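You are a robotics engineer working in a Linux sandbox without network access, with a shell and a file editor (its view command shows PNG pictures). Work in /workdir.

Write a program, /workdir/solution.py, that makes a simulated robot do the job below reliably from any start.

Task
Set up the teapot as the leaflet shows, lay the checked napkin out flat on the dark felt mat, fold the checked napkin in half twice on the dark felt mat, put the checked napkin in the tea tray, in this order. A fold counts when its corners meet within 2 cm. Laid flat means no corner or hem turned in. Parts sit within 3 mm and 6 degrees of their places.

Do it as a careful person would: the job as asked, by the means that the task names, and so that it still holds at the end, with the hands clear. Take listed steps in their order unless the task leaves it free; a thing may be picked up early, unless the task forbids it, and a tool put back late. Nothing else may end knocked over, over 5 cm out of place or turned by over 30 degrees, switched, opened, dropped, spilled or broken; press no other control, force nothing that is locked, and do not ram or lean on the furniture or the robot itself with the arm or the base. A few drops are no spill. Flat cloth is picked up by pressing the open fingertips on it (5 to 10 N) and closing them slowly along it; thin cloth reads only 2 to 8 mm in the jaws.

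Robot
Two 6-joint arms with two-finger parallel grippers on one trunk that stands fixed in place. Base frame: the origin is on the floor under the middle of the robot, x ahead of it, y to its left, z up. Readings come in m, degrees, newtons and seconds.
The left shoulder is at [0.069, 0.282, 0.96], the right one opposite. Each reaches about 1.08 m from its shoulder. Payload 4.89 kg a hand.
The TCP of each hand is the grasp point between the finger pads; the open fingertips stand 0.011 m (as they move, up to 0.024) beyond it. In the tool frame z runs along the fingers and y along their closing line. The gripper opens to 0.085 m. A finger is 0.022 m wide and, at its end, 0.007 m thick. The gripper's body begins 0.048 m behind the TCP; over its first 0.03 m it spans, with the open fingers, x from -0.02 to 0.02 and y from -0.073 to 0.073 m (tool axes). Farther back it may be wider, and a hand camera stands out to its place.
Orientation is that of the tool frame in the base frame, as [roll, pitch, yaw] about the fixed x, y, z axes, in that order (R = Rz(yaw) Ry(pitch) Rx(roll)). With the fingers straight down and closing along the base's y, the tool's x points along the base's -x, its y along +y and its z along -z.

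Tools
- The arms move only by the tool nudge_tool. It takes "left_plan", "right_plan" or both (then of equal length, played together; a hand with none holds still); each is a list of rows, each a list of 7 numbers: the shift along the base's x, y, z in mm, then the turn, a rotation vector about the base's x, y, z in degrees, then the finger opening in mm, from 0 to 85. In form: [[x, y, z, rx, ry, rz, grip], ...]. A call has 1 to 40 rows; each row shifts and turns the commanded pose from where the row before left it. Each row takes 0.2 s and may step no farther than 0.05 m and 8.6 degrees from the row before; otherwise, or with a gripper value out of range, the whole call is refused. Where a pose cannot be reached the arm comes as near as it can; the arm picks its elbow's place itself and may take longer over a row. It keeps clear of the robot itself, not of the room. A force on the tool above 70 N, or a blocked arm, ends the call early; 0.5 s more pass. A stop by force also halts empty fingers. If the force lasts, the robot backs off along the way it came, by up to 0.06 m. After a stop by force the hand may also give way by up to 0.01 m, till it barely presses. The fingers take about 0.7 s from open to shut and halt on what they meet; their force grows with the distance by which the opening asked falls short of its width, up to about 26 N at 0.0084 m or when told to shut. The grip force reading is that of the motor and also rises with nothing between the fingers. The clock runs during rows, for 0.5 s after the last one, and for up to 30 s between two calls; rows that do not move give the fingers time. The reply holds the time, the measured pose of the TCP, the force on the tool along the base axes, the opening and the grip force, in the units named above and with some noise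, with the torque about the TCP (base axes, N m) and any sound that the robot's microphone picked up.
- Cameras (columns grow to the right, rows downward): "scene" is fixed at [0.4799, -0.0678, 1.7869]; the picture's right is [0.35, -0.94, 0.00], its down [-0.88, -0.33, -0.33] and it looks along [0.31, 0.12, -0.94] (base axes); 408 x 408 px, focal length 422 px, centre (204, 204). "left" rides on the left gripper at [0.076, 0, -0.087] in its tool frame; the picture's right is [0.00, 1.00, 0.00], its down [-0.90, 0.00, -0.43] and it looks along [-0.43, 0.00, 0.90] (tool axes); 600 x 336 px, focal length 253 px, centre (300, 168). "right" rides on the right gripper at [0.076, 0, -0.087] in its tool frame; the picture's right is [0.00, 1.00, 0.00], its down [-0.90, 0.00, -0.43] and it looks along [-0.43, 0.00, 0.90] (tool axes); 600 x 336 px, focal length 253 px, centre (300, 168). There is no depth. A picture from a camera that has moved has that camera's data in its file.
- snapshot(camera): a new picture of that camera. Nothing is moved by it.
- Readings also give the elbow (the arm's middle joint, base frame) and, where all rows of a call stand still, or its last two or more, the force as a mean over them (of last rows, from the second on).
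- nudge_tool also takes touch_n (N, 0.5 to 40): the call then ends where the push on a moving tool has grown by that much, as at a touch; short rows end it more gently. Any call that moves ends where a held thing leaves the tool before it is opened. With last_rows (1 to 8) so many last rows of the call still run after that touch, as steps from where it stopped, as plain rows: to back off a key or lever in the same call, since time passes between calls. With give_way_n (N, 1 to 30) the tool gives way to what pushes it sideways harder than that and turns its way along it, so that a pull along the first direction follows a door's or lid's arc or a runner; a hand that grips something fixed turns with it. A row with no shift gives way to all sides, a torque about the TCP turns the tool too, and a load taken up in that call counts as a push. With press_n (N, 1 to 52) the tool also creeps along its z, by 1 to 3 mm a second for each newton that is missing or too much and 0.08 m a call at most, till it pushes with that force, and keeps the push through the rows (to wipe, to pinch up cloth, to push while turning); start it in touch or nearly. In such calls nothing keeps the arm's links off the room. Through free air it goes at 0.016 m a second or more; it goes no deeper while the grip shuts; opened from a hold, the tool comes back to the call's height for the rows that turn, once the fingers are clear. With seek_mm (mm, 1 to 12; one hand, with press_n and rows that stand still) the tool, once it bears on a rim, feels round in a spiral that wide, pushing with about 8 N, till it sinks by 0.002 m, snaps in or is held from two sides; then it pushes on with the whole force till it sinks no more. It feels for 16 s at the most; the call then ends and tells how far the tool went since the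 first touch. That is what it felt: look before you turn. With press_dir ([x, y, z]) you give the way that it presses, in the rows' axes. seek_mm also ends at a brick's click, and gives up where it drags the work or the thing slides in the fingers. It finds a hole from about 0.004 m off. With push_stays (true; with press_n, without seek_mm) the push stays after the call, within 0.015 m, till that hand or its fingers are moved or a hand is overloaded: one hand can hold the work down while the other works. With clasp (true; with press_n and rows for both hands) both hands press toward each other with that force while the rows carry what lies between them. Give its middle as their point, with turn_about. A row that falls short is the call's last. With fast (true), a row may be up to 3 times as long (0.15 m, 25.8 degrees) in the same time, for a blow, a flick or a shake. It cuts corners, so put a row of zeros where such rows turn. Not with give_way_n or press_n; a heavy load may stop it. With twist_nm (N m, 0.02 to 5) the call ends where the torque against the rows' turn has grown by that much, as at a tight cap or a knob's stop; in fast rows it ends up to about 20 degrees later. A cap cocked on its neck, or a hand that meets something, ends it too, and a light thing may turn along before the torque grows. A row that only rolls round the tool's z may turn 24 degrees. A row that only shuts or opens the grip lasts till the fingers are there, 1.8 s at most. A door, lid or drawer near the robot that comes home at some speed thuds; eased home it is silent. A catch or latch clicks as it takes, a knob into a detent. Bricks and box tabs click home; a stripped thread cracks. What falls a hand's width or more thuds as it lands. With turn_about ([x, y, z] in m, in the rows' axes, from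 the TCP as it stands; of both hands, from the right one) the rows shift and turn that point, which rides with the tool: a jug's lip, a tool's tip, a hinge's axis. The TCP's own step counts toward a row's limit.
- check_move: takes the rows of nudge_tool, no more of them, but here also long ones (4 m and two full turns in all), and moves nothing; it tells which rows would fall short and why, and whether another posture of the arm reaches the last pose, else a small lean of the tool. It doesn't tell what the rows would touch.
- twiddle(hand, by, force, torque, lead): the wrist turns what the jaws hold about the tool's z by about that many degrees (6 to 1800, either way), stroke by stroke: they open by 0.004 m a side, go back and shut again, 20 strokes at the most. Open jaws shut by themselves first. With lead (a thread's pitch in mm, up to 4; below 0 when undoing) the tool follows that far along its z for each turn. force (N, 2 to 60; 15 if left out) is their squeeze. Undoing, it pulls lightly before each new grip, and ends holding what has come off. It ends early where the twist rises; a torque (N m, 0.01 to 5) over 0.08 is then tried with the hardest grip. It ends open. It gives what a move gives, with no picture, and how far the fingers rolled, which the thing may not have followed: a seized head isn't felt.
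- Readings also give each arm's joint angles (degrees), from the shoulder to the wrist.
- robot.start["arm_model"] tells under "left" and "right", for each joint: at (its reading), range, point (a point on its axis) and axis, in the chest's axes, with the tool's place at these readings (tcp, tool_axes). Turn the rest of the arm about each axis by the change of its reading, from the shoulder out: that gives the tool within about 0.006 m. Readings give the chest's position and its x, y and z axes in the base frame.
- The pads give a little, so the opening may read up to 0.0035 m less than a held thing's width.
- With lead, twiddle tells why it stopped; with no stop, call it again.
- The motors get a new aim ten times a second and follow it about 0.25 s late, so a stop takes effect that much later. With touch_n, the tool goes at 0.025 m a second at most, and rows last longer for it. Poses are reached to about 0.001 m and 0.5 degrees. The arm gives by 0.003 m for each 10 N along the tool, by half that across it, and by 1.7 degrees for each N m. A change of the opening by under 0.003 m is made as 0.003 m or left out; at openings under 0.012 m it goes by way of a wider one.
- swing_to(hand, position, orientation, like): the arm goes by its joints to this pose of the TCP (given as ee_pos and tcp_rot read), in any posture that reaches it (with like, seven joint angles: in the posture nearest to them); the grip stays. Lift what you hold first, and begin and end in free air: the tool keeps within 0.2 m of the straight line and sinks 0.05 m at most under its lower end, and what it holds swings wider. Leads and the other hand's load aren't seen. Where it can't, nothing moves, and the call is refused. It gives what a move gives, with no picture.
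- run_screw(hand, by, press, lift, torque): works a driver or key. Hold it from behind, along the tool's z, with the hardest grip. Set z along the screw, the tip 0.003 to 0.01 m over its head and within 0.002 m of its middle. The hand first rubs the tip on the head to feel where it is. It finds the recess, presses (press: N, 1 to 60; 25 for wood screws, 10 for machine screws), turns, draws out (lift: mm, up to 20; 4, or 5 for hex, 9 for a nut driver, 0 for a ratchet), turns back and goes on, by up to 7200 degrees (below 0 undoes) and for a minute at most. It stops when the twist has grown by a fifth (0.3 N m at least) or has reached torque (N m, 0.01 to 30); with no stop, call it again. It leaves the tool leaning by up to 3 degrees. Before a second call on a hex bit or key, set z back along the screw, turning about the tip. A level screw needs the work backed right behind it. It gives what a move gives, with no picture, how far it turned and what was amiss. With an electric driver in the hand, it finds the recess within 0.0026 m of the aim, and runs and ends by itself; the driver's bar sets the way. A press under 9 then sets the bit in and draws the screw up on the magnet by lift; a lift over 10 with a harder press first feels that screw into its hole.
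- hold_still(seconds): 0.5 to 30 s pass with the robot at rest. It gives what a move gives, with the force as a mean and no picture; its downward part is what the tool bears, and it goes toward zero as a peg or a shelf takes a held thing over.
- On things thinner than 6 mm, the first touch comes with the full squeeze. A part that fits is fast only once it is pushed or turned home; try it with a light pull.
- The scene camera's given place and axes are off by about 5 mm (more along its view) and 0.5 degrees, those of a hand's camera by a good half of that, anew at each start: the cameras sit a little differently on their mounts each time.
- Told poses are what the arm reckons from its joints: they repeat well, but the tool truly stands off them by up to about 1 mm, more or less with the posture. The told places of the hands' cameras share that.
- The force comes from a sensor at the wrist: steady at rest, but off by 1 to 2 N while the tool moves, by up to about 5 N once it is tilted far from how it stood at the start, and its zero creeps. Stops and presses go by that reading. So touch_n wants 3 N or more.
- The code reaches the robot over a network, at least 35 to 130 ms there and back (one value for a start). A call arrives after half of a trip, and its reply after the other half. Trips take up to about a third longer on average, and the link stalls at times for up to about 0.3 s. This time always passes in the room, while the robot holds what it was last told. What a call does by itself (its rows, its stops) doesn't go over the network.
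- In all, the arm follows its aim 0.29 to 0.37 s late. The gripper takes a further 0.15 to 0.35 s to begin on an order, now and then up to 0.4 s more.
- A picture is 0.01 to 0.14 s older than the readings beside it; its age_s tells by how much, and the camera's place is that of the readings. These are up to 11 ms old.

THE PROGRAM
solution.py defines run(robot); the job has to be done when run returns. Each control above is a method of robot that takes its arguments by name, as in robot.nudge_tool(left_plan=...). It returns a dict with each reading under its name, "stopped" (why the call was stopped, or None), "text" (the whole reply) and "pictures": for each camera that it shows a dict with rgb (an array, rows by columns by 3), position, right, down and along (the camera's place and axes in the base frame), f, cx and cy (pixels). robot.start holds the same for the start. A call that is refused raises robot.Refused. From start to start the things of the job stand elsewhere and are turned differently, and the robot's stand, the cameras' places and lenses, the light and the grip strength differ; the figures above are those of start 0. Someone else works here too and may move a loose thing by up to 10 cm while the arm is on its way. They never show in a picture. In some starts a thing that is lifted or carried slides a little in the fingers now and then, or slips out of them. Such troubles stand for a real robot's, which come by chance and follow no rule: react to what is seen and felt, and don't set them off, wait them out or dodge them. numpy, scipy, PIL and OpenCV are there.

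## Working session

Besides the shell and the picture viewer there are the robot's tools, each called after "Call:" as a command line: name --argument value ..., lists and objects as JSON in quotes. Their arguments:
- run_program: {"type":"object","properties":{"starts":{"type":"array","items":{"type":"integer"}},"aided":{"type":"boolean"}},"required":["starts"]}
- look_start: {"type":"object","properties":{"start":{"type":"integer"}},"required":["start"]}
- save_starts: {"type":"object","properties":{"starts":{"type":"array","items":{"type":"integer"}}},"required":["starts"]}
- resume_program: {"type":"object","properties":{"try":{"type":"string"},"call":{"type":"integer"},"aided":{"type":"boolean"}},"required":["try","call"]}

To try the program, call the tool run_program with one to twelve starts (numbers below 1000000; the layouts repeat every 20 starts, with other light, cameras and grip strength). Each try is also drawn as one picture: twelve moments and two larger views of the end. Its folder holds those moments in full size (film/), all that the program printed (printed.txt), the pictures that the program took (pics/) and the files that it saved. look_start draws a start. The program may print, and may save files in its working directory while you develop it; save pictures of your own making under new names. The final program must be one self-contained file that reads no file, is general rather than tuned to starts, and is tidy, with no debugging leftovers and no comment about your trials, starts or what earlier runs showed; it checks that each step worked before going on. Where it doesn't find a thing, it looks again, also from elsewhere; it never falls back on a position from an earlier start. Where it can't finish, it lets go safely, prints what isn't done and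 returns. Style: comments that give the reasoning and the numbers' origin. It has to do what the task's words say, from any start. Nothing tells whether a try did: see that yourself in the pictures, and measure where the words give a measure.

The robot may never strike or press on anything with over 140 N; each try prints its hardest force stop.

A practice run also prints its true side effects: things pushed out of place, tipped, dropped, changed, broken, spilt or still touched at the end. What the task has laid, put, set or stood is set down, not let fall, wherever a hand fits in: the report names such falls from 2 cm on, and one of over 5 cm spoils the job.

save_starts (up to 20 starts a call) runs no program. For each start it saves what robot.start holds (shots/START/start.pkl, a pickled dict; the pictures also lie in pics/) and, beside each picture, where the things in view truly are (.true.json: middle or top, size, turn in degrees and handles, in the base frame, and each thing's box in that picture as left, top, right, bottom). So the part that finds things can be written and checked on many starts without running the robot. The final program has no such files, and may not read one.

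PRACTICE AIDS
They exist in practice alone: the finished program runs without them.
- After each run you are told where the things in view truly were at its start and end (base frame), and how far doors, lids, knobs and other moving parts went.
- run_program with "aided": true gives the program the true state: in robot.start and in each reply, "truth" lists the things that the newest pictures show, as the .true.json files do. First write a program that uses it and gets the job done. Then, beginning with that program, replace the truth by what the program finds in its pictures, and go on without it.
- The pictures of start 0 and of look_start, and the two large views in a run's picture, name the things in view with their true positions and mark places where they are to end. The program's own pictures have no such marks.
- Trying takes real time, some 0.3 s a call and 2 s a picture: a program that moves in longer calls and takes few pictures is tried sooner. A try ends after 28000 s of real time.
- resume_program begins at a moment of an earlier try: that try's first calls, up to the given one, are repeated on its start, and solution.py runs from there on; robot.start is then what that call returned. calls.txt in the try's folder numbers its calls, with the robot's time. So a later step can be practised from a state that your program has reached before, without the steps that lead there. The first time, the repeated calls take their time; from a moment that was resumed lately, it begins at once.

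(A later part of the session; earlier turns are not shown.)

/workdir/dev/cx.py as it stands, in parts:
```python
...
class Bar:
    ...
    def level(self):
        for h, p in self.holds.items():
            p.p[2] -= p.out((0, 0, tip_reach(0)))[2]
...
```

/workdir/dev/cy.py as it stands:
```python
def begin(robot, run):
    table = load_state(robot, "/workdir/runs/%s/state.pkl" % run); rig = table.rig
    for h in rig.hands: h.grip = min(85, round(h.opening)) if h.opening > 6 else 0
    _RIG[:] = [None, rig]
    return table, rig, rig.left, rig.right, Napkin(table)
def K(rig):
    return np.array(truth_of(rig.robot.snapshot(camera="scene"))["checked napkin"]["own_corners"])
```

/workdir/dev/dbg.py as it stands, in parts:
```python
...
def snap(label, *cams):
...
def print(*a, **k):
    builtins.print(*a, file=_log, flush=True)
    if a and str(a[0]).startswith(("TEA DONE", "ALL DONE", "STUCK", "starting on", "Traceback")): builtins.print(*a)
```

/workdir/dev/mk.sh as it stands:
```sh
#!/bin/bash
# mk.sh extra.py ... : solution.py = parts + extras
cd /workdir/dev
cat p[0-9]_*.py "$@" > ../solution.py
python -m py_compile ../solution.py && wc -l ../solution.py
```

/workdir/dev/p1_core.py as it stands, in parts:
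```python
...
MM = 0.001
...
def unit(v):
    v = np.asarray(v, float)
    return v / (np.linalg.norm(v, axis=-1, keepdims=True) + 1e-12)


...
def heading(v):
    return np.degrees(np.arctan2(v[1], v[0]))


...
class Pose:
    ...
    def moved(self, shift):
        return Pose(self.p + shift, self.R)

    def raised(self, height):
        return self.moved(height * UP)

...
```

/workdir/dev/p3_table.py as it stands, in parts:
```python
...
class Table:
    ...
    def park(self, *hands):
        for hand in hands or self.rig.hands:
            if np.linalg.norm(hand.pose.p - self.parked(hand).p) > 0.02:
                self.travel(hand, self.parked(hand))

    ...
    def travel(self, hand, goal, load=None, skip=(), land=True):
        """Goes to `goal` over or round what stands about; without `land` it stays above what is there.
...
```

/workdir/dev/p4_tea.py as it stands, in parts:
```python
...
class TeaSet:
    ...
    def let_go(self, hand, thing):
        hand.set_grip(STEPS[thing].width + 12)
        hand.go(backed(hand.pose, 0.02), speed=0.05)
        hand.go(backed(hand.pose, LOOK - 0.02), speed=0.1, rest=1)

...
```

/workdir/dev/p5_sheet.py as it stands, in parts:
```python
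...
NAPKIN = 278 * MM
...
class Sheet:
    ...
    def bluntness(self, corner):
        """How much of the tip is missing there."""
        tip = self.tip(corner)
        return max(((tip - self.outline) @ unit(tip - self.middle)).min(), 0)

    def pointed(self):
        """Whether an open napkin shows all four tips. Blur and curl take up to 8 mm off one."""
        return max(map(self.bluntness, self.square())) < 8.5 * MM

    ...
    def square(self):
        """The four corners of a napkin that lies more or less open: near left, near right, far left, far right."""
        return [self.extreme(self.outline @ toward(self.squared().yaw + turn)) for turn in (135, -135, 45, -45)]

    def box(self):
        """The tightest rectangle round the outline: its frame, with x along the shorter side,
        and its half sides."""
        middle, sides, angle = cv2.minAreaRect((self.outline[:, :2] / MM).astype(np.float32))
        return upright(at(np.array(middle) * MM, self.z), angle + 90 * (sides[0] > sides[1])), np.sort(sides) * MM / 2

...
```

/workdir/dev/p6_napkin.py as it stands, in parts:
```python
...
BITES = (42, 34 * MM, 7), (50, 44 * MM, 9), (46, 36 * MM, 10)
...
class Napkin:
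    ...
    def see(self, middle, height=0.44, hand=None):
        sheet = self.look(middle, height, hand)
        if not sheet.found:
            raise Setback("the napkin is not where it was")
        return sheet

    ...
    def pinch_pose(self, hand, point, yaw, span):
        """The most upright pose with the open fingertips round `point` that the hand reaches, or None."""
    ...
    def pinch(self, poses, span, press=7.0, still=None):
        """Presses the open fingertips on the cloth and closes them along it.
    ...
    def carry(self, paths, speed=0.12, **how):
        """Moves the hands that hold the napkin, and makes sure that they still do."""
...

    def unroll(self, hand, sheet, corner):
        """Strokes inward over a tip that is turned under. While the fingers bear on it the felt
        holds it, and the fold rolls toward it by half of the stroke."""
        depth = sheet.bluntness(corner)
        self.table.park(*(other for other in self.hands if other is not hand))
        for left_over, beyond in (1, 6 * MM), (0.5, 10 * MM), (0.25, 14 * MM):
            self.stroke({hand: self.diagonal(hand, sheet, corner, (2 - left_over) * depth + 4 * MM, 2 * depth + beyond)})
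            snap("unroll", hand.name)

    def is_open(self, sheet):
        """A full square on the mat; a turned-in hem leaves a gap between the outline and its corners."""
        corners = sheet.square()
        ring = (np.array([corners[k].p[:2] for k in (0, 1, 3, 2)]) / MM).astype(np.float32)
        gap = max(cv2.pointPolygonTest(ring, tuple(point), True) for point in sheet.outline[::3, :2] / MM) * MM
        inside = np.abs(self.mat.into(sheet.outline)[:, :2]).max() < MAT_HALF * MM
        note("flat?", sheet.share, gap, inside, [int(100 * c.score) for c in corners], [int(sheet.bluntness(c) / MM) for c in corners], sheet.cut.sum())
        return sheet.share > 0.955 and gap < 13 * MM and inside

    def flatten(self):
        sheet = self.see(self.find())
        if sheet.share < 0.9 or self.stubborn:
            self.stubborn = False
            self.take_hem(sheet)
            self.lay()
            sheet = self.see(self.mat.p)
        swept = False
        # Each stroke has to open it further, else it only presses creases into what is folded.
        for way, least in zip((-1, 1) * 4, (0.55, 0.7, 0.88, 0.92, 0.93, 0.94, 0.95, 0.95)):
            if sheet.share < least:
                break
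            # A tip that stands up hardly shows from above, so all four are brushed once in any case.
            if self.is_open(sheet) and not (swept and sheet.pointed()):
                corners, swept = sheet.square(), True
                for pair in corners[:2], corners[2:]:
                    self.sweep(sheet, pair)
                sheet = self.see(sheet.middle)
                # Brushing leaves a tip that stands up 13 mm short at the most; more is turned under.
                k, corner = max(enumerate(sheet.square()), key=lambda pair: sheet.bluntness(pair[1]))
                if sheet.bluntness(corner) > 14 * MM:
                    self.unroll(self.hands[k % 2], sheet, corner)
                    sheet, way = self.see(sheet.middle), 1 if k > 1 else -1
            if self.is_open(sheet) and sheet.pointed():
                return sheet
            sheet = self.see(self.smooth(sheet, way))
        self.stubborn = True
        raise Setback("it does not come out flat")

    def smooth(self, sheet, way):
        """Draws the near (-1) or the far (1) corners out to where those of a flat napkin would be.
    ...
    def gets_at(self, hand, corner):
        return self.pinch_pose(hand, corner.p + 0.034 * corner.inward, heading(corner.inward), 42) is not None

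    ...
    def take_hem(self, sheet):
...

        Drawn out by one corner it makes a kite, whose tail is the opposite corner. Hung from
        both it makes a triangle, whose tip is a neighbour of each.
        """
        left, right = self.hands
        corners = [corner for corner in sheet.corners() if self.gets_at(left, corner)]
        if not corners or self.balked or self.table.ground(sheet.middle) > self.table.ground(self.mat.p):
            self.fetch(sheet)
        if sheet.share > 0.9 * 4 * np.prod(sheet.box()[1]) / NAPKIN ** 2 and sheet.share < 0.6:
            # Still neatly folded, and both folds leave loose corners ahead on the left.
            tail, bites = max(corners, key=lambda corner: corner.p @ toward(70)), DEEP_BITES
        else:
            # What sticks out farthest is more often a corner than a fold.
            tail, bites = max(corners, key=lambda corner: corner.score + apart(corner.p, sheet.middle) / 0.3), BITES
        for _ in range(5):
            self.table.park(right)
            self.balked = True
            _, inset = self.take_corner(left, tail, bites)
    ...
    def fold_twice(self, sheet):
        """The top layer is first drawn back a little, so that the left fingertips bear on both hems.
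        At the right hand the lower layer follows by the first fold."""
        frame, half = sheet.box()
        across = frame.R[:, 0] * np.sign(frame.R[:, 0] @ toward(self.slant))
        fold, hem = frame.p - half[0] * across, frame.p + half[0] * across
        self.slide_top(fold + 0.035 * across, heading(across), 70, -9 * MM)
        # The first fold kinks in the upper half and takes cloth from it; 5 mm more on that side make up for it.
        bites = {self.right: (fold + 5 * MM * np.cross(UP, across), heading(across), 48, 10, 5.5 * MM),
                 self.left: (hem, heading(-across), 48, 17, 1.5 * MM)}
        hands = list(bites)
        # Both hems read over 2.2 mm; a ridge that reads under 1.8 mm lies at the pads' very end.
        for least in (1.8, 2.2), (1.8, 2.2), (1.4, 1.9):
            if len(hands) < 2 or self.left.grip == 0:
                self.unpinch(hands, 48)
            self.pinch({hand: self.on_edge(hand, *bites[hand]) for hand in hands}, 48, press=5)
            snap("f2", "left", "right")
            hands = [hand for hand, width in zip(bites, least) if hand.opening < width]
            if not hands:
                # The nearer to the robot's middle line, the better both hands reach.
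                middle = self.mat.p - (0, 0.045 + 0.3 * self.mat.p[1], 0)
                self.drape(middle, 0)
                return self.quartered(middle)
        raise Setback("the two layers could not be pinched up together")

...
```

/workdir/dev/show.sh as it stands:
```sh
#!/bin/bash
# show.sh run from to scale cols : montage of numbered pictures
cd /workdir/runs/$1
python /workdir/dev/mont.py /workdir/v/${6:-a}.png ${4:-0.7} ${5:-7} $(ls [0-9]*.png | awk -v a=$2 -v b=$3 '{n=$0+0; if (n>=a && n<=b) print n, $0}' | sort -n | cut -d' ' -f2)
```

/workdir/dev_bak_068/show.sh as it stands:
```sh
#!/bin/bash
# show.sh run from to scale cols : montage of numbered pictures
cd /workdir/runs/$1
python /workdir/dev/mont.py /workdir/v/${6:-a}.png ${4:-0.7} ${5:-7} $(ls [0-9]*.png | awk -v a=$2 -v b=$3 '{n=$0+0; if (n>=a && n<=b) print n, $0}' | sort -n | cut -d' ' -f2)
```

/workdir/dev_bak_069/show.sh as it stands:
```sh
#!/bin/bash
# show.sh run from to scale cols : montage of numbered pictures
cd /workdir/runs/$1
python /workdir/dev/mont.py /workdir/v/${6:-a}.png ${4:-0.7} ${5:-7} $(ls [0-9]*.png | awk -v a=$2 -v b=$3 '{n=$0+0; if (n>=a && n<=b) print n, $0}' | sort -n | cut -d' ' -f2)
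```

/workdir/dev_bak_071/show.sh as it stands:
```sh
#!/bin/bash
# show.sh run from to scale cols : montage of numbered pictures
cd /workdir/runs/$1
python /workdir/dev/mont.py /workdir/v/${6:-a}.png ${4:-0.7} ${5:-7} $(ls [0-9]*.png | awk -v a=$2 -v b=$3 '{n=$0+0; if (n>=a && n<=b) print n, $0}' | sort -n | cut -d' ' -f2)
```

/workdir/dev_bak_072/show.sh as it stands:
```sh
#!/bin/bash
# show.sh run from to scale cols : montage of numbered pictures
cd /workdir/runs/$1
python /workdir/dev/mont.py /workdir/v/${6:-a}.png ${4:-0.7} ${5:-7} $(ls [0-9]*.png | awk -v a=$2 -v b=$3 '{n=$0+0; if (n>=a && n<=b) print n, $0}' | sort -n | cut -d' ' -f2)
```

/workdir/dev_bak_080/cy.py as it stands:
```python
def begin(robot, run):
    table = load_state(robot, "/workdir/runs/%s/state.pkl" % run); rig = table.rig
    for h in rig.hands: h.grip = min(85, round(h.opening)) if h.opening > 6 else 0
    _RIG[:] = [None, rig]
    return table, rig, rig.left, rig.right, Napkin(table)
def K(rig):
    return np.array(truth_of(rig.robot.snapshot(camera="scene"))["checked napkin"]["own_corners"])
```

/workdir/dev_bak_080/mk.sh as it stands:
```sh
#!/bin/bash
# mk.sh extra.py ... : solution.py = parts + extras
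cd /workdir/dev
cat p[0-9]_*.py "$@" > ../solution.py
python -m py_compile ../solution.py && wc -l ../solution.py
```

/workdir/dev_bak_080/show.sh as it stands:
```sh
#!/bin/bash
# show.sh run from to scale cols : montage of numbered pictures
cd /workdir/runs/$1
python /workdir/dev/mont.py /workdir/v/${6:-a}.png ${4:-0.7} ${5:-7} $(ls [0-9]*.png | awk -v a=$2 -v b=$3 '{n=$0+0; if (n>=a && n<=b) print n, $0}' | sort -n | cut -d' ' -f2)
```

```bash
cd /workdir/dev; cat > e14.py <<'EOF'
def run(robot):
    import traceback
    try:
        table, rig, L, R, n = begin(robot, "082_start110")
        table.level[L], table.level[R] = 0.74236, 0.74404
        sheet = n.see(n.mat.p + (-0.03, -0.01, 0))
        corner = sheet.square()[2]; depth = sheet.bluntness(corner); print("blunt", depth)
        tip = sheet.tip(corner); inward = unit(sheet.middle - tip)
        hand = L
        pose = n.pinch_pose(hand, tip + (2 * depth + 0.024) * inward, heading(inward), 42)
        table.park(R)
        table.travel(hand, pose.raised(0.08))
        print("pinch", n.pinch({hand: pose}, 42), hand.opening)
        snap("pinched", "left")
        p0 = hand.pose
        n.carry({hand: [p0.moved(0.02 * inward).raised(0.06), p0.moved(0.03 * inward).raised(0.1)]}, speed=0.08)
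        snap("up", "scene"); print(K(rig))
        # the loose tip is drawn over the felt, trailing
        n.carry({hand: [p0.moved(0.02 * inward).raised(0.05), p0.moved(0.045 * inward).raised(0.02), p0.moved(0.06 * inward).raised(0.008)]}, speed=0.06)
        snap("down", "scene"); print(K(rig))
        n.carry({hand: [p0.moved(0.03 * inward).raised(0.02), p0.raised(0.01)]}, speed=0.06)
        snap("back", "scene"); print(K(rig))
        n.let_go(hand, opening=22)
        sheet = n.see(sheet.middle); n.is_open(sheet)
        sheet = n.see(n.smooth(sheet, 1)); n.is_open(sheet)
    except Exception:
        print(traceback.format_exc())
EOF
./mk.sh dbg.py cy.py e14.py
```

```text
2253 ../solution.py
```

Call:
resume_program --try "082_start110" --call 368 --aided true

```text
start 110: the program ran to its end; ended at 703 s after 16 calls; force stops 0; side effects: none; picture: runs/093_start110/film.png
truly, at the start (base frame, m): tealight glass middle [0.746, -0.104, 0.749], turned 79.0 degrees; tealight middle [0.743, -0.184, 0.751], turned -108.0 degrees; warmer cross middle [0.735, 0.061, 0.75], turned -54.0 degrees; teapot middle [0.934, 0.004, 0.781], turned -88.0 degrees; tea infuser middle [0.939, -0.146, 0.773], turned -177.0 degrees; teapot lid middle [0.861, -0.152, 0.759], turned -76.0 degrees; checked napkin middle [0.814, 0.241, 0.758], its own corners [[0.786, 0.351, 0.741], [0.784, 0.232, 0.743], [0.807, 0.132, 0.745], [0.854, 0.306, 0.741]], 32% lying open; dark felt mat top [0.828, -0.03, 0.743], turned 180.0 degrees; tea tray top [0.843, -0.36, 0.746], turned 180.0 degrees; tea tray middle [0.843, -0.36, 0.752], turned -90.0 degrees
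truly, at the end (base frame, m): tealight glass middle [0.97, -0.361, 0.758], turned 54.0 degrees; warmer cross middle [0.97, -0.361, 0.789], turned -90.0 degrees; teapot middle [0.967, -0.361, 0.834], turned -91.0 degrees; tea infuser middle [0.966, -0.362, 0.852], turned 168.0 degrees; teapot lid middle [0.967, -0.362, 0.891], turned -95.0 degrees; checked napkin middle [0.805, -0.01, 0.744], its own corners [[0.687, 0.141, 0.744], [0.66, -0.135, 0.747], [0.938, -0.15, 0.747], [0.914, 0.069, 0.744]], 94% lying open; dark felt mat top [0.828, -0.03, 0.743], turned 180.0 degrees; tea tray top [0.843, -0.36, 0.746], turned 180.0 degrees; tea set leaflet middle [1.17, -0.043, 0.873], turned -85.0 degrees; tea tray middle [0.843, -0.36, 0.752], turned -90.0 degrees; tea warmer middle [0.97, -0.361, 0.768], turned -90.0 degrees
Traceback (most recent call last):
  File "solution.py", line 2242, in run
    n.carry({hand: [p0.moved(0.02 * inward).raised(0.06), p0.moved(0.03 * inward).raised(0.1)]}, speed=0.08)
    ~~~~~~~^^^^^^^^^^^^^^^^^^^^^^^^^^^^^^^^^^^^^^^^^^^^^^^^^^^^^^^^^^^^^^^^^^^^^^^^^^^^^^^^^^^^^^^^^^^^^^^^^
  File "solution.py", line 1671, in carry
    raise Setback("the napkin slipped")
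<run_path>.Setback: the napkin slipped
```

```bash
cd /workdir/dev; cat ../runs/093_start110/log.txt | cut -c1-250 | head -20; ./show.sh 093_start110 1 7 1 4; tail -8 ../runs/093_start110/calls.txt | cut -c1-250
```

```text
01look t 675.6 open 0.98 top 0.756 K [[677, 138, 744], [655, -139, 747], [932, -159, 749], [917, 70, 744]] near 278.0 all 391.0
blunt 0.023566114755842294
shut [('left', 0.0, 14.8)]
pinch False 0.0
02pinched t 701.7 open 0.94 K [[688, 141, 744], [660, -135, 747], [938, -150, 747], [914, 69, 743]] tips [[896, 64, 743], [420, -449, 999]] w [0.0, 84.8]
lost stopped in row 3 (left hand): the held thing left the tool; the commanded pose is now the measured one [0.0, 84.8]
Traceback (most recent call last):
  File "solution.py", line 2242, in run
    n.carry({hand: [p0.moved(0.02 * inward).raised(0.06), p0.moved(0.03 * inward).raised(0.1)]}, speed=0.08)
    ~~~~~~~^^^^^^^^^^^^^^^^^^^^^^^^^^^^^^^^^^^^^^^^^^^^^^^^^^^^^^^^^^^^^^^^^^^^^^^^^^^^^^^^^^^^^^^^^^^^^^^^^
  File "solution.py", line 1671, in carry
    raise Setback("the napkin slipped")
<run_path>.Setback: the napkin slipped

377 688.9 s nudge_tool
378 690.0 s nudge_tool
379 693.6 s nudge_tool
380 694.7 s nudge_tool
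381 700.6 s nudge_tool
382 701.7 s nudge_tool
383 701.8 s snapshot
384 702.9 s nudge_tool
```

View /workdir/v/a.png

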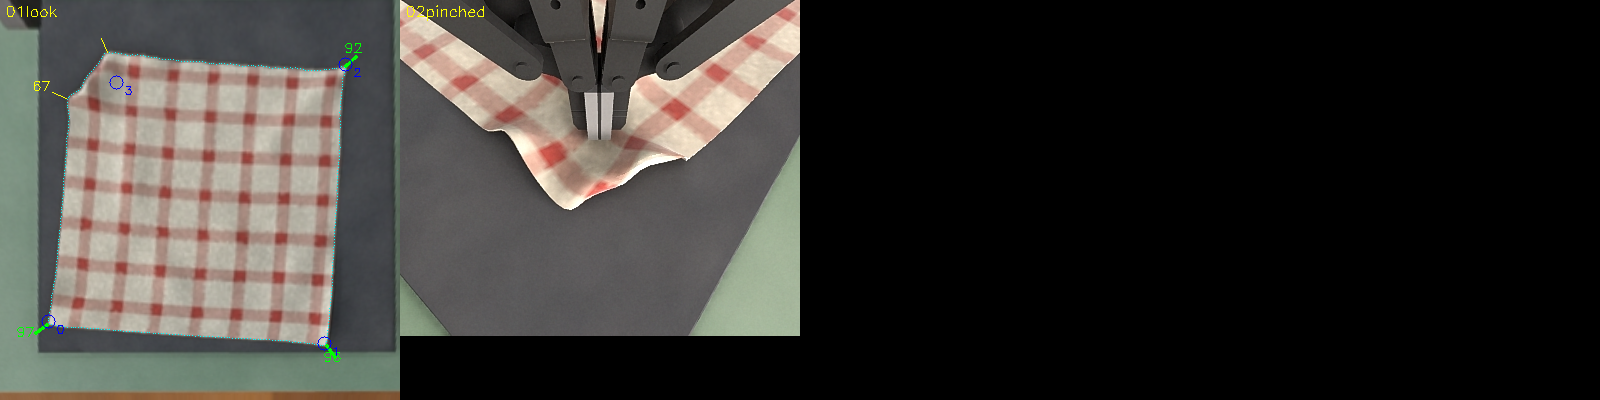

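```bash
cd /workdir/dev; python - <<'EOF'
s = open('e14.py').read()
s = s.replace('''        pose = n.pinch_pose(hand, tip + (2 * depth + 0.024) * inward, heading(inward), 42)
        table.park(R)
        table.travel(hand, pose.raised(0.08))
        print("pinch", n.pinch({hand: pose}, 42), hand.opening)
''', '''        table.park(R)
        for span, press in (55, 9), (60, 10), (50, 10):
            pose = n.pinch_pose(hand, tip + (2 * depth + 0.034) * inward, heading(inward), span)
            table.travel(hand, pose.raised(0.08))
            ok = n.pinch({hand: pose}, span, press)
            print("pinch", ok, hand.opening)
            if ok: break
            n.let_go(hand)
''')
open('e14.py','w').write(s)
EOF
./mk.sh dbg.py cy.py e14.py
```

```text
2257 ../solution.py
```

Call:
resume_program --try "082_start110" --call 368 --aided true

```text
start 110: the program ran to its end; ended at 745 s after 39 calls; force stops 0; side effects: none; picture: runs/094_start110/film.png
truly, at the start (base frame, m): tealight glass middle [0.746, -0.104, 0.749], turned 79.0 degrees; tealight middle [0.743, -0.184, 0.751], turned -108.0 degrees; warmer cross middle [0.735, 0.061, 0.75], turned -54.0 degrees; teapot middle [0.934, 0.004, 0.781], turned -88.0 degrees; tea infuser middle [0.939, -0.146, 0.773], turned -177.0 degrees; teapot lid middle [0.861, -0.152, 0.759], turned -76.0 degrees; checked napkin middle [0.814, 0.241, 0.758], its own corners [[0.786, 0.351, 0.741], [0.784, 0.232, 0.743], [0.807, 0.132, 0.745], [0.854, 0.306, 0.741]], 32% lying open; dark felt mat top [0.828, -0.03, 0.743], turned 180.0 degrees; tea tray top [0.843, -0.36, 0.746], turned 180.0 degrees; tea tray middle [0.843, -0.36, 0.752], turned -90.0 degrees
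truly, at the end (base frame, m): tealight glass middle [0.97, -0.361, 0.758], turned 54.0 degrees; tealight middle [0.971, -0.361, 0.764], turned -97.0 degrees; warmer cross middle [0.97, -0.361, 0.789], turned -90.0 degrees; teapot middle [0.967, -0.361, 0.834], turned -91.0 degrees; tea infuser middle [0.966, -0.362, 0.852], turned 168.0 degrees; teapot lid middle [0.967, -0.362, 0.891], turned -95.0 degrees; checked napkin middle [0.892, 0.02, 0.752], its own corners [[0.807, 0.145, 0.744], [0.743, -0.07, 0.747], [0.981, -0.111, 0.749], [0.956, 0.086, 0.744]], 63% lying open; dark felt mat top [0.828, -0.03, 0.743], turned 180.0 degrees; tea tray top [0.843, -0.36, 0.746], turned 180.0 degrees
```

```bash
cd /workdir/dev; cat ../runs/094_start110/log.txt | cut -c1-250 | head -40; ./show.sh 094_start110 1 9 1 4
```

```text
01look t 675.6 open 0.98 top 0.756 K [[677, 138, 744], [655, -139, 747], [932, -159, 749], [917, 70, 744]] near 278.0 all 391.0
blunt 0.02392601686172955
shut [('left', 1.6, 31.0)]
pinch True 1.6
02pinched t 698.9 open 0.87 K [[705, 143, 744], [666, -130, 747], [944, -137, 747], [905, 70, 744]] tips [[888, 58, 743], [420, -450, 999]] w [1.6, 84.8]
03up t 701.2 open 0.66 K [[749, 134, 744], [675, -120, 748], [943, -93, 746], [901, 35, 813]] tips [[865, 39, 842], [420, -450, 999]] w [1.6, 84.8]
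[[ 0.749  0.134  0.744]
 [ 0.676 -0.12   0.748]
 [ 0.943 -0.093  0.746]
 [ 0.901  0.035  0.813]]
04down t 704.1 open 0.64 K [[749, 134, 744], [675, -120, 747], [943, -93, 748], [884, 26, 744]] tips [[840, 21, 751], [420, -450, 999]] w [1.6, 84.8]
[[ 0.749  0.134  0.744]
 [ 0.675 -0.12   0.747]
 [ 0.943 -0.093  0.748]
 [ 0.883  0.024  0.744]]
05back t 706.3 open 0.66 K [[749, 134, 744], [677, -118, 747], [944, -95, 748], [894, 36, 745]] tips [[887, 57, 753], [420, -450, 999]] w [1.6, 84.8]
[[ 0.749  0.134  0.744]
 [ 0.677 -0.118  0.747]
 [ 0.944 -0.095  0.748]
 [ 0.894  0.036  0.745]]
06look t 720.9 open 0.66 top 0.783 K [[749, 134, 744], [678, -117, 747], [944, -94, 748], [895, 33, 744]] near 261.0 all 300.0
flat? 0.645 0.036 True [96, 96, 0, 95] [11, 1, 70, 0] 0
smooth 1 -4.0 0.096 [ 0.8484 -0.0164  0.746 ] [array([0.0803, 0.0421, 0.    ]), array([ 0.0408, -0.0619, -0.    ])]
07look t 745.3 open 0.63 top 0.783 K [[807, 145, 744], [743, -70, 747], [981, -111, 749], [956, 86, 744]] near 224.0 all 310.0
flat? 0.634 0.025 True [90, 96, 0, 90] [0, 2, 69, 20] 0
```

View /workdir/v/a.png

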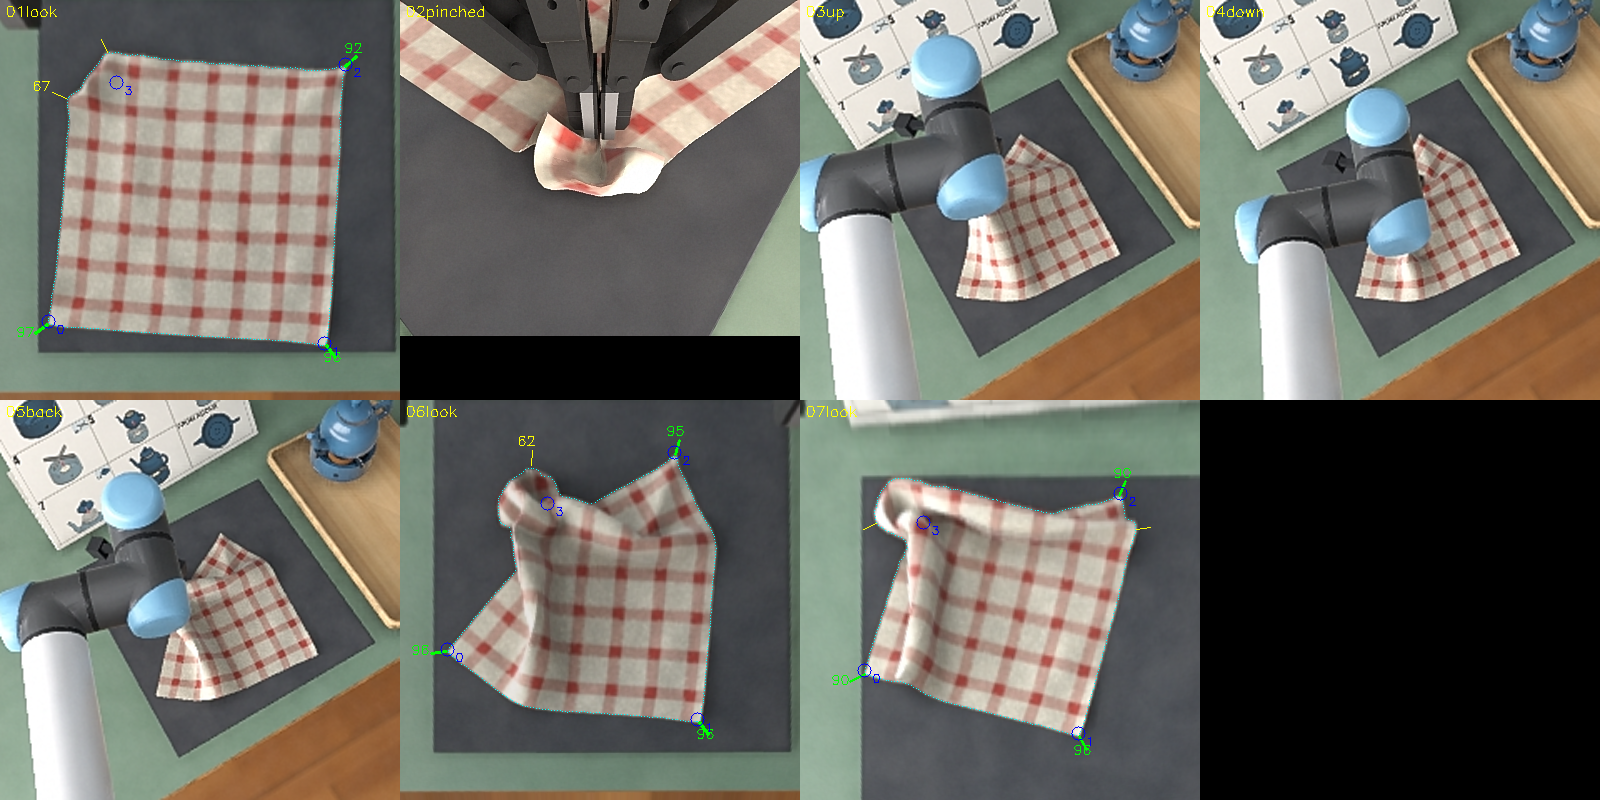

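```bash
cd /workdir/runs; python - <<'EOF'
import glob, re, os
for d in sorted(glob.glob('0[6-8]*')):
    f = d + '/log.txt'
    if not os.path.exists(f): f = d + '/printed.txt'
    if not os.path.exists(f): continue
    L = open(f).read().splitlines()
    out = None
    for l in L:
        if l.startswith('tip '):
            if out: print(out)
            out = d + ' ' + l
        elif out and l.startswith('flat?'):
            m = re.match(r'flat\? (\S+) \S+ \S+ (\[.*?\]) ?(\[.*?\])?', l)
            out += ' | ' + m.group(1) + ' ' + (m.group(3) or m.group(2)).replace(' ', '')
        elif out and l.startswith('margins'):
            print(out, 'OK'); out = None
        elif out and l.startswith(('starting', 'STUCK')):
            print(out, l[-30:]); out = None
    if out: print(out)
EOF
```

```text
071_start0 tip 0.235 0.236 0.931 | 0.83 [0,13,0,0] | 0.939 [1,12,0,0] | 0.97 [0,7,0,2] | 0.984 [1,5,0,0]
071_start21 tip 0.196 0.195 0.0 | 0.835 [3,12,0,0] | 0.971 [0,4,1,0] again: the corners do not meet
071_start21 tip 0.212 0.212 0.0 | 0.719 [1,0,0,0] | 0.94 [5,0,5,0] | 0.975 [4,0,3,0] d napkin could not be taken up
071_start22 tip 0.25 0.234 0.962 | 0.795 [1,11,0,8] | 0.899 [0,10,0,0] | 0.903 [0,21,0,3] ain: it does not come out flat
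071_start22 tip 0.22 0.237 0.948 | 0.78 [0,11,0,0] | 0.935 [1,6,3,3] | 0.973 [1,12,5,3] | 0.977 [0,12,5,3] | 0.979 [0,12,5,4] | 0.975 [0,11,4,3] again: the corners do not meet
071_start22 tip 0.222 0.217 0.0 STUCK TimeUp()
071_start23 tip 0.237 0.234 0.954 | 0.802 [2,2,0,0] | 0.983 [2,4,3,0] | 1.0 [1,2,4,0] again: the corners do not meet
071_start23 tip 0.222 0.22 0.738 | 0.828 [7,12,0,0] | 0.969 [0,5,0,0] | 0.98 [0,6,1,0]
071_start24 tip 0.249 0.224 0.927 | 0.787 [3,11,0,0] | 0.896 [0,4,0,0] | 0.965 [0,12,0,0] | 0.949 [0,13,0,0] ain: it does not come out flat
071_start24 tip 0.224 0.238 0.947 | 0.705 [2,11,0,0] | 0.958 [0,7,3,0] ain: it does not come out flat
071_start24 tip 0.24 0.236 0.948 | 0.775 [3,5,1,0] STUCK TimeUp()
071_start26 tip 0.238 0.238 0.961 | 0.796 [0,12,0,0] | 0.949 [0,6,0,0] | 0.979 [0,5,0,0] ain: it does not come out flat
071_start26 tip 0.235 0.235 0.854 | 0.751 [0,13,1,0] | 0.969 [0,5,0,0] again: the corners do not meet
071_start27 tip 0.21 0.209 0.0 | 0.868 [1,14,4,0] | 0.962 [0,5,0,0] | 0.971 [0,4,0,0]
071_start29 tip 0.233 0.239 0.857 | 0.83 [2,1,0,0] | 0.977 [1,4,0,0] | 0.985 [2,2,1,0]
071_start32 tip 0.231 0.23 0.0 | 0.897 [0,1,0,0] | 0.981 [1,2,0,0] | 0.99 [1,2,1,0] again: the corners do not meet
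071_start32 tip 0.211 0.211 0.0 | 0.752 [1,0,0,0] | 0.99 [0,3,0,0] | 0.991 [1,1,1,1] again: the corners do not meet
071_start32 tip 0.23 0.227 0.966 | 0.788 [3,0,0,0] | 0.986 [1,1,0,1] | 0.99 [1,2,0,3] STUCK TimeUp()
071_start33 tip 0.211 0.209 0.825 | 0.66 [2,1,0,0] | 0.906 [0,1,0,0] | 0.935 [0,1,7,4] | 0.982 [0,0,2,1] d napkin could not be taken up
071_start33 tip 0.208 0.227 0.863 | 0.681 [2,1,0,0] | 0.84 [0,6,0,0] ain: it does not come out flat
071_start33 tip 0.178 0.178 0.0 t did not open into a triangle
071_start35 tip 0.236 0.232 0.963 | 0.629 [1,3,0,0] | 0.793 [4,0,0,0] ain: it does not come out flat
071_start35 tip 0.246 0.241 0.969 | 0.602 [13,0,0,58] | 0.938 [4,4,0,7] | 0.965 [2,3,0,6] again: the corners do not meet
071_start35 tip 0.217 0.217 0.0 | 0.792 [7,0,0,0] | 0.929 [5,0,5,1] | 0.93 [8,0,7,2] STUCK TimeUp()
071_start8 tip 0.233 0.232 0.0 ain: it does not come out flat
071_start8 tip 0.219 0.234 0.955 | 0.742 [0,1,0,0] | 0.971 [2,0,0,6] | 0.969 [1,0,0,5] again: the corners do not meet
071_start8 tip 0.225 0.226 0.0 corner could not be pinched up
071_start8 tip 0.247 0.236 0.963 STUCK TimeUp()
072_start25 tip 0.231 0.232 0.0 pkin again: the napkin slipped
072_start25 tip 0.247 0.219 0.972 | 0.755 [3,0,0,0] | 0.952 [4,0,0,1] | 0.955 [3,0,0,1] | 0.96 [4,0,0,1] | 0.957 [4,0,0,2] | 0.963 [4,0,0,2] ain: it does not come out flat
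072_start25 tip 0.232 0.228 0.949 STUCK TimeUp()
072_start30 tip 0.243 0.254 0.949 | 0.828 [1,3,0,0] | 0.971 [0,2,0,0] | 0.971 [0,2,0,0]
072_start31 tip 0.224 0.224 0.0 | 0.584 [0,4,4,13] ain: it does not come out flat
072_start31 tip 0.228 0.232 0.52 | 0.787 [3,2,0,0] | 0.961 [1,0,0,0] | 0.982 [1,0,1,2] | 0.983 [1,1,0,1] | 0.984 [2,1,0,2] | 0.984 [1,0,0,3] | 0.987 [2,0,1,3] | 0.984 [1,1,0,4] | 0.988 [2,0,1,5] | 0.987 [1,1,1,3] STUCK TimeUp()
072_start32 tip 0.244 0.221 0.976 | 0.86 [0,0,1,0] | 0.947 [0,0,0,0] | 0.971 [0,1,0,0] | 0.97 [0,0,0,0]
072_start34 tip 0.235 0.237 0.958 | 0.778 [0,0,0,0] | 0.97 [0,0,1,0] | 0.97 [0,0,2,3] pkin again: the napkin slipped
072_start36 tip 0.212 0.211 0.0 | 0.694 [3,1,6,0] | 0.886 [3,0,8,3] | 0.987 [2,0,1,1] | 0.989 [2,1,1,0]
072_start37 tip 0.244 0.237 0.97 | 0.861 [0,2,0,0] | 0.973 [0,0,1,0] | 0.972 [0,0,4,0]
072_start38 tip 0.202 0.203 0.0 | 0.594 [0,7,5,0] | 0.801 [0,0,1,0] ain: it does not come out flat
072_start38 tip 0.24 0.239 0.88 | 0.824 [1,3,0,0] | 0.966 [0,3,0,0] | 0.973 [0,3,0,0] | 0.973 [0,2,0,0] | 0.978 [0,3,0,0] | 0.972 [0,2,0,0] | 0.977 [0,3,0,0] | 0.978 [0,3,0,0] | 0.979 [0,3,0,0] again: the corners do not meet
072_start39 tip 0.238 0.224 0.834 | 0.833 [2,4,0,0] | 0.966 [0,4,1,0] | 0.968 [0,4,0,0]
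072_start42 tip 0.221 0.22 0.0 | 0.747 [0,12,0,0] | 0.94 [0,4,0,0] | 0.937 [0,6,0,1] | 0.972 [0,4,6,0] | 0.976 [0,4,8,0] | 0.976 [0,4,5,0] | 0.977 [0,4,4,1]
072_start44 tip 0.238 0.234 0.962 | 0.81 [0,9,0,0] | 0.955 [0,10,0,0] | 0.962 [0,10,0,0] | 0.964 [0,10,0,0] | 0.969 [0,10,1,0] | 0.97 [0,3,0,0] pkin again: the napkin slipped
072_start49 tip 0.234 0.246 0.946 | 0.794 [0,1,0,0] | 0.965 [0,1,0,0] | 0.965 [0,1,0,0] | 0.972 [0,1,0,0] | 0.972 [0,1,0,0]
075_start40 tip 0.24 0.231 0.974 | 0.837 [0,11,0,0] | 0.837 [0,11,0,0] | 0.961 [0,12,0,0] | 0.975 [0,3,0,0] OK
075_start40 tip 0.215 0.214 0.0 | 0.621 [0,11,13,0] | 0.621 [0,11,13,0] | 0.807 [0,13,9,0] | 0.807 [0,13,9,0] ain: it does not come out flat
075_start40 tip 0.216 0.231 0.949 ain: it does not come out flat
075_start40 tip 0.202 0.202 0.0 | 0.587 [8,1,0,16] | 0.587 [8,1,0,16] ain: it does not come out flat
075_start40 tip 0.216 0.216 0.0 | 0.849 [2,1,0,0] | 0.849 [2,1,0,0] | 0.933 [3,1,0,0] | 0.933 [3,1,0,0] | 0.957 [3,0,2,1] | 0.958 [1,0,0,1] OK
075_start40 tip 0.228 0.218 0.932 STUCK TimeUp()
075_start43 tip 0.237 0.233 0.946 | 0.787 [2,1,0,0] | 0.787 [2,1,0,0] | 0.965 [1,1,0,0] | 0.969 [1,1,0,0] OK
075_start43 tip 0.241 0.22 0.957 | 0.79 [2,0,0,0] | 0.79 [2,0,0,0] | 0.959 [0,0,0,0] | 0.96 [0,0,0,0] OK
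075_start43 tip 0.212 0.229 0.891 | 0.764 [0,0,8,0] | 0.764 [0,0,8,0] | 0.924 [2,1,0,1] | 0.924 [2,1,0,1] | 0.952 [1,0,9,4] | 0.952 [1,0,9,4] | 0.951 [1,0,11,7] | 0.951 [1,0,11,7] | 0.948 [0,1,2,6] | 0.948 [0,1,2,6] | 0.966 [1,1,12,6] | 0.966 [2,1,10,7] | 0.953 [0,0,7,8] | 0.953 [0,0,7,8] | 0.971 [2,0,9,6] | 0.97 [1,1,8,7] ain: it does not come out flat
075_start43 tip 0.237 0.23 0.81 | 0.865 [2,4,0,0] | 0.865 [2,4,0,0] | 0.963 [2,2,0,1] | 0.964 [1,2,0,0] OK
075_start46 tip 0.24 0.232 0.928 | 0.829 [0,0,0,0] | 0.829 [0,0,0,0] | 0.968 [0,0,0,0] | 0.968 [0,0,1,0] OK
075_start46 tip 0.228 0.232 0.955 | 0.794 [0,0,0,0] | 0.794 [0,0,0,0] | 0.968 [1,0,0,0] | 0.965 [2,0,0,0] OK
075_start46 tip 0.2 0.2 0.0 | 0.725 [3,1,0,0] | 0.725 [3,1,0,0] | 0.962 [3,1,1,0] | 0.962 [3,1,0,0] OK
075_start46 tip 0.221 0.241 0.969 STUCK TimeUp()
075_start47 tip 0.243 0.238 0.966 | 0.839 [0,7,0,0] | 0.839 [0,7,0,0] | 0.956 [0,8,0,0] | 0.957 [0,3,0,0] OK
075_start47 tip 0.229 0.244 0.836 | 0.769 [3,0,0,0] | 0.769 [3,0,0,0] | 0.885 [4,0,0,0] | 0.885 [4,0,0,0] | 0.948 [3,0,0,5] | 0.948 [3,0,0,5] | 0.939 [3,0,0,3] | 0.939 [3,0,0,3] | 0.963 [3,0,0,3] | 0.963 [2,1,0,3] OK
075_start47 tip 0.231 0.238 0.827 | 0.72 [0,4,0,0] | 0.72 [0,4,0,0] | 0.892 [3,3,0,0] | 0.892 [3,3,0,0] | 0.939 [2,4,4,0] | 0.939 [2,4,4,0] | 0.942 [2,3,3,0] | 0.942 [2,3,3,0] | 0.947 [1,4,3,0] | 0.947 [1,4,3,0] | 0.962 [1,3,2,0] | 0.965 [1,4,2,0] OK
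075_start47 tip 0.22 0.228 0.897 | 0.807 [0,2,0,0] | 0.807 [0,2,0,0] | 0.953 [0,3,0,0] | 0.953 [0,3,0,0] | 0.956 [0,3,0,0] | 0.956 [0,2,0,0] OK
075_start48 tip 0.243 0.234 0.975 | 0.838 [0,8,0,0] | 0.838 [0,8,0,0] | 0.958 [0,12,0,0] | 0.964 [0,5,0,0] OK
075_start48 tip 0.197 0.197 0.0 ain: it does not come out flat
075_start48 tip 0.223 0.221 0.964 | 0.78 [3,1,0,0] | 0.78 [3,1,0,0] | 0.935 [3,2,0,4] | 0.935 [3,2,0,4] | 0.967 [1,1,0,0] | 0.968 [2,1,0,0] | 0.97 [2,1,0,0] | 0.97 [2,1,0,0] OK
075_start48 tip 0.222 0.238 0.926 | 0.779 [0,2,0,0] | 0.779 [0,2,0,0] | 0.96 [3,1,0,0] | 0.96 [2,1,0,0] OK
075_start50 tip 0.244 0.237 0.959 | 0.817 [0,12,0,0] | 0.817 [0,12,0,0] | 0.945 [0,12,0,0] | 0.945 [0,12,0,0] | 0.958 [0,12,4,0] | 0.962 [0,5,5,1] OK
075_start50 tip 0.215 0.215 0.0 | 0.721 [1,3,0,0] | 0.721 [1,3,0,0] | 0.796 [0,5,0,0] | 0.796 [0,5,0,0] ain: it does not come out flat
075_start50 tip 0.209 0.215 0.0 | 0.776 [0,5,0,0] | 0.776 [0,5,0,0] | 0.956 [2,4,4,4] | 0.969 [1,5,5,6] OK
075_start50 tip 0.221 0.22 0.0 | 0.722 [1,1,0,0] | 0.722 [1,1,0,0] | 0.863 [0,4,2,19] | 0.863 [0,4,2,19] STUCK TimeUp()
075_start51 tip 0.242 0.235 0.954 | 0.848 [0,12,0,0] | 0.848 [0,12,0,0] | 0.959 [0,12,0,0] | 0.962 [0,4,0,0] OK
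075_start51 tip 0.209 0.209 0.0 | 0.723 [0,14,0,0] | 0.723 [0,14,0,0] | 0.931 [1,14,0,0] | 0.931 [1,14,0,0] | 0.957 [0,14,2,0] | 0.959 [0,7,3,0] OK
075_start51 tip 0.232 0.218 0.876 | 0.736 [5,0,0,0] | 0.736 [5,0,0,0] | 0.926 [5,0,0,0] | 0.926 [5,0,0,0] | 0.955 [3,0,2,0] | 0.961 [3,0,3,2] OK
075_start51 tip 0.239 0.238 0.973 | 0.833 [0,8,0,0] | 0.833 [0,8,0,0] | 0.96 [0,9,0,0] | 0.967 [0,6,0,0] OK
075_start53 tip 0.217 0.212 0.973 | 0.721 [2,10,0,3] | 0.721 [2,10,0,3] | 0.972 [3,11,0,2] | 0.973 [3,5,0,1] OK
075_start53 tip 0.188 0.204 0.798 t did not open into a triangle
075_start53 tip 0.229 0.234 0.728 | 0.791 [4,2,0,0] | 0.791 [4,2,0,0] | 0.93 [3,1,0,0] | 0.93 [3,1,0,0] | 0.966 [3,1,0,3] | 0.967 [3,1,0,3] OK
075_start53 tip 0.242 0.223 0.821 | 0.842 [1,13,0,0] | 0.842 [1,13,0,0] | 0.951 [0,14,6,0] | 0.951 [0,14,6,0] | 0.957 [0,14,6,0] | 0.972 [0,12,5,0] | 0.959 [0,11,4,0] | 0.971 [0,10,5,0] | 0.969 [0,10,4,0] | 0.974 [0,10,5,0] | 0.964 [0,10,4,0] | 0.973 [0,8,4,0] | 0.968 [0,9,5,0] | 0.973 [0,8,5,0] | 0.971 [0,9,3,0] | 0.979 [1,8,4,0] ain: it does not come out flat
075_start54 tip 0.242 0.233 0.965 | 0.853 [0,0,0,0] | 0.853 [0,0,0,0] | 0.949 [0,0,0,0] | 0.949 [0,0,0,0] | 0.959 [0,0,0,0] | 0.959 [0,0,0,2] OK
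075_start54 tip 0.224 0.22 0.96 | 0.813 [7,2,0,0] | 0.813 [7,2,0,0] | 0.965 [3,3,0,0] | 0.966 [3,2,0,0] OK
075_start54 tip 0.228 0.205 0.506 | 0.785 [4,3,0,0] | 0.785 [4,3,0,0] | 0.891 [4,0,0,0] | 0.891 [4,0,0,0] | 0.902 [0,0,3,1] | 0.902 [0,0,3,1] ain: it does not come out flat
075_start54 tip 0.223 0.232 0.965 STUCK TimeUp()
075_start55 tip 0.209 0.209 0.0 | 0.672 [2,4,0,4] | 0.672 [2,4,0,4] | 0.878 [0,2,0,9] | 0.878 [0,2,0,9] | 0.93 [0,1,1,0] | 0.93 [0,1,1,0] | 0.971 [0,1,0,2] | 0.971 [0,1,0,2] OK
075_start55 tip 0.21 0.212 0.974 | 0.664 [0,5,0,7] | 0.664 [0,5,0,7] | 0.967 [1,3,0,0] | 0.969 [1,3,0,0] OK
075_start55 tip 0.224 0.221 0.956 ain: it does not come out flat
075_start55 tip 0.209 0.221 0.942 corner could not be pinched up
075_start55 tip 0.192 0.192 0.0 STUCK TimeUp()
075_start64 tip 0.229 0.221 0.811 | 0.725 [0,0,0,0] | 0.725 [0,0,0,0] | 0.948 [0,1,17,0] | 0.948 [0,1,17,0] | 0.956 [0,0,12,0] | 0.956 [0,0,12,0] | 0.973 [0,1,6,0] | 0.973 [0,1,6,0] OK
075_start64 tip 0.21 0.263 0.86 | 0.599 [4,0,14,0] | 0.599 [4,0,14,0] | 0.781 [0,3,3,4] | 0.781 [0,3,3,4] ain: it does not come out flat
075_start64 tip 0.196 0.196 0.0 ain: it does not come out flat
075_start64 tip 0.214 0.233 0.953 | 0.776 [1,2,0,0] | 0.776 [1,2,0,0] | 0.95 [2,0,0,0] | 0.95 [2,0,0,0] | 0.969 [1,1,3,0] | 0.97 [1,0,3,0] OK
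075_start64 tip 0.219 0.215 0.764 STUCK TimeUp()
082_start100 tip 0.236 0.234 0.802 | 0.797 [0,1,0,0] | 0.797 [0,1,0,0] | 0.968 [0,0,0,0] | 0.967 [0,1,0,0] OK
082_start101 tip 0.246 0.228 0.952 | 0.844 [1,1,0,0] | 0.844 [1,1,0,0] | 0.965 [1,0,0,0] | 0.965 [0,0,0,0] OK
082_start102 tip 0.243 0.232 0.965 | 0.833 [0,0,0,0] | 0.833 [0,0,0,0] | 0.965 [0,0,0,0] | 0.966 [0,0,0,0] OK
082_start102 tip 0.2 0.2 0.0 STUCK TimeUp()
082_start103 tip 0.243 0.235 0.968 | 0.844 [1,2,0,0] | 0.844 [1,2,0,0] | 0.972 [0,1,0,0] | 0.973 [0,1,0,0] OK
082_start104 tip 0.211 0.211 0.0 | 0.743 [0,1,0,0] | 0.743 [0,1,0,0] | 0.948 [0,2,0,0] | 0.948 [0,2,0,0] | 0.956 [0,1,0,0] | 0.955 [0,1,0,0] | 0.958 [0,0,1,0] | 0.958 [0,0,1,0] OK
082_start104 tip 0.135 0.134 0.0 t did not open into a triangle
082_start105 tip 0.236 0.238 0.955 | 0.782 [2,0,0,0] | 0.782 [2,0,0,0] | 0.946 [3,0,0,0] | 0.946 [3,0,0,0] | 0.97 [0,0,1,0] | 0.978 [1,1,1,0] OK
082_start105 tip 0.23 0.212 0.965 | 0.817 [0,0,0,0] | 0.817 [0,0,0,0] | 0.938 [0,0,0,0] | 0.938 [0,0,0,0] | 0.956 [0,0,0,0] | 0.956 [0,0,0,0] | 0.961 [1,0,0,0] | 0.961 [0,0,0,0] OK
082_start106 tip 0.236 0.231 0.96 | 0.806 [0,0,0,0] | 0.806 [0,0,0,0] | 0.974 [0,0,0,0] | 0.975 [0,0,0,0] OK
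082_start106 tip 0.22 0.233 0.962 | 0.7 [0,0,0,0] | 0.7 [0,0,0,0] | 0.93 [0,0,0,0] | 0.93 [0,0,0,0] | 0.961 [0,0,2,0] | 0.962 [0,0,1,0] OK
082_start107 tip 0.222 0.221 0.0 | 0.813 [0,2,5,0] | 0.813 [0,2,5,0] | 0.961 [0,3,8,0] | 0.966 [0,2,0,0] OK
082_start108 tip 0.239 0.231 0.928 | 0.836 [1,2,0,0] | 0.836 [1,2,0,0] | 0.962 [0,2,0,0] | 0.961 [0,2,0,0] OK
082_start109 tip 0.227 0.23 0.753 | 0.735 [0,2,0,0] | 0.735 [0,2,0,0] | 0.958 [1,2,0,0] | 0.956 [1,2,0,0] OK
082_start109 tip 0.229 0.222 0.96 | 0.691 [5,0,0,0] | 0.691 [5,0,0,0] | 0.973 [3,0,0,2] | 0.973 [2,0,0,1] OK
082_start110 tip 0.242 0.233 0.548 | 0.807 [1,3,3,0] | 0.807 [1,3,3,0] | 0.961 [1,2,8,0] | 0.971 [1,2,14,0] | 0.963 [2,1,17,0] | 0.972 [0,2,10,0] | 0.953 [2,2,32,0] | 0.953 [2,2,32,0] | 0.941 [2,2,3,0] | 0.941 [2,2,3,0] | 0.963 [1,1,12,0] | 0.972 [1,1,13,0] | 0.958 [1,1,12,0] | 0.963 [1,1,30,0] ain: it does not come out flat
082_start110 tip 0.235 0.237 0.519 STUCK TimeUp()
082_start111 tip 0.235 0.235 0.953 | 0.802 [1,13,0,0] | 0.802 [1,13,0,0] | 0.952 [0,11,0,0] | 0.952 [0,11,0,0] | 0.958 [0,12,0,0] | 0.958 [0,5,0,0] OK
```

```bash
cd /workdir/dev; python - <<'EOF'
s = open('p6_napkin.py').read()
a = s.index('    def unroll(self'); b = s.index('    def is_open(self')
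s = s[:a] + s[b:]
old = s[s.index('                # Brushing leaves a tip that stands up 13 mm'):s.index('            if self.is_open(sheet) and sheet.pointed():')]
s = s.replace(old, '''                if max(map(sheet.bluntness, sheet.square())) > 20 * MM:
                    break  # that much is turned under, and strokes only take it along
''')
s = s.replace('''        if sheet.share > 0.9 * 4 * np.prod(sheet.box()[1]) / NAPKIN ** 2 and sheet.share < 0.6:
''', '''        if sheet.share > 0.9:
            # Open but for a creased corner. If its clockwise neighbour is taken first (or else the
            # corner itself), it trails in the end and is drawn open over the table's edge.
            ring = [sheet.square()[k] for k in (0, 2, 3, 1)]
            worst = int(np.argmax([sheet.bluntness(corner) for corner in ring]))
            tail, bites = ring[worst - 3] if self.gets_at(left, ring[worst - 3]) else ring[worst], BITES
        elif sheet.share > 0.9 * 4 * np.prod(sheet.box()[1]) / NAPKIN ** 2 and sheet.share < 0.6:
''')
s = s.replace('''        for least in (1.8, 2.2), (1.8, 2.2), (1.4, 1.9):
            if len(hands) < 2 or self.left.grip == 0:
''', '''        for again, least in enumerate([(1.8, 2.2), (1.8, 2.2), (1.4, 1.9)]):
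            if again:
''')
open('p6_napkin.py','w').write(s)
EOF
cat > e15.py <<'EOF'
def run(robot):
    import traceback
    try:
        table, rig, L, R, n = begin(robot, "082_start110")
        table.level[L], table.level[R] = 0.74236, 0.74404
        n.stubborn = True
        n.flatten()
    except Exception:
        print(traceback.format_exc())
EOF
./mk.sh dbg.py cy.py e15.py
```

```text
2229 ../solution.py
```

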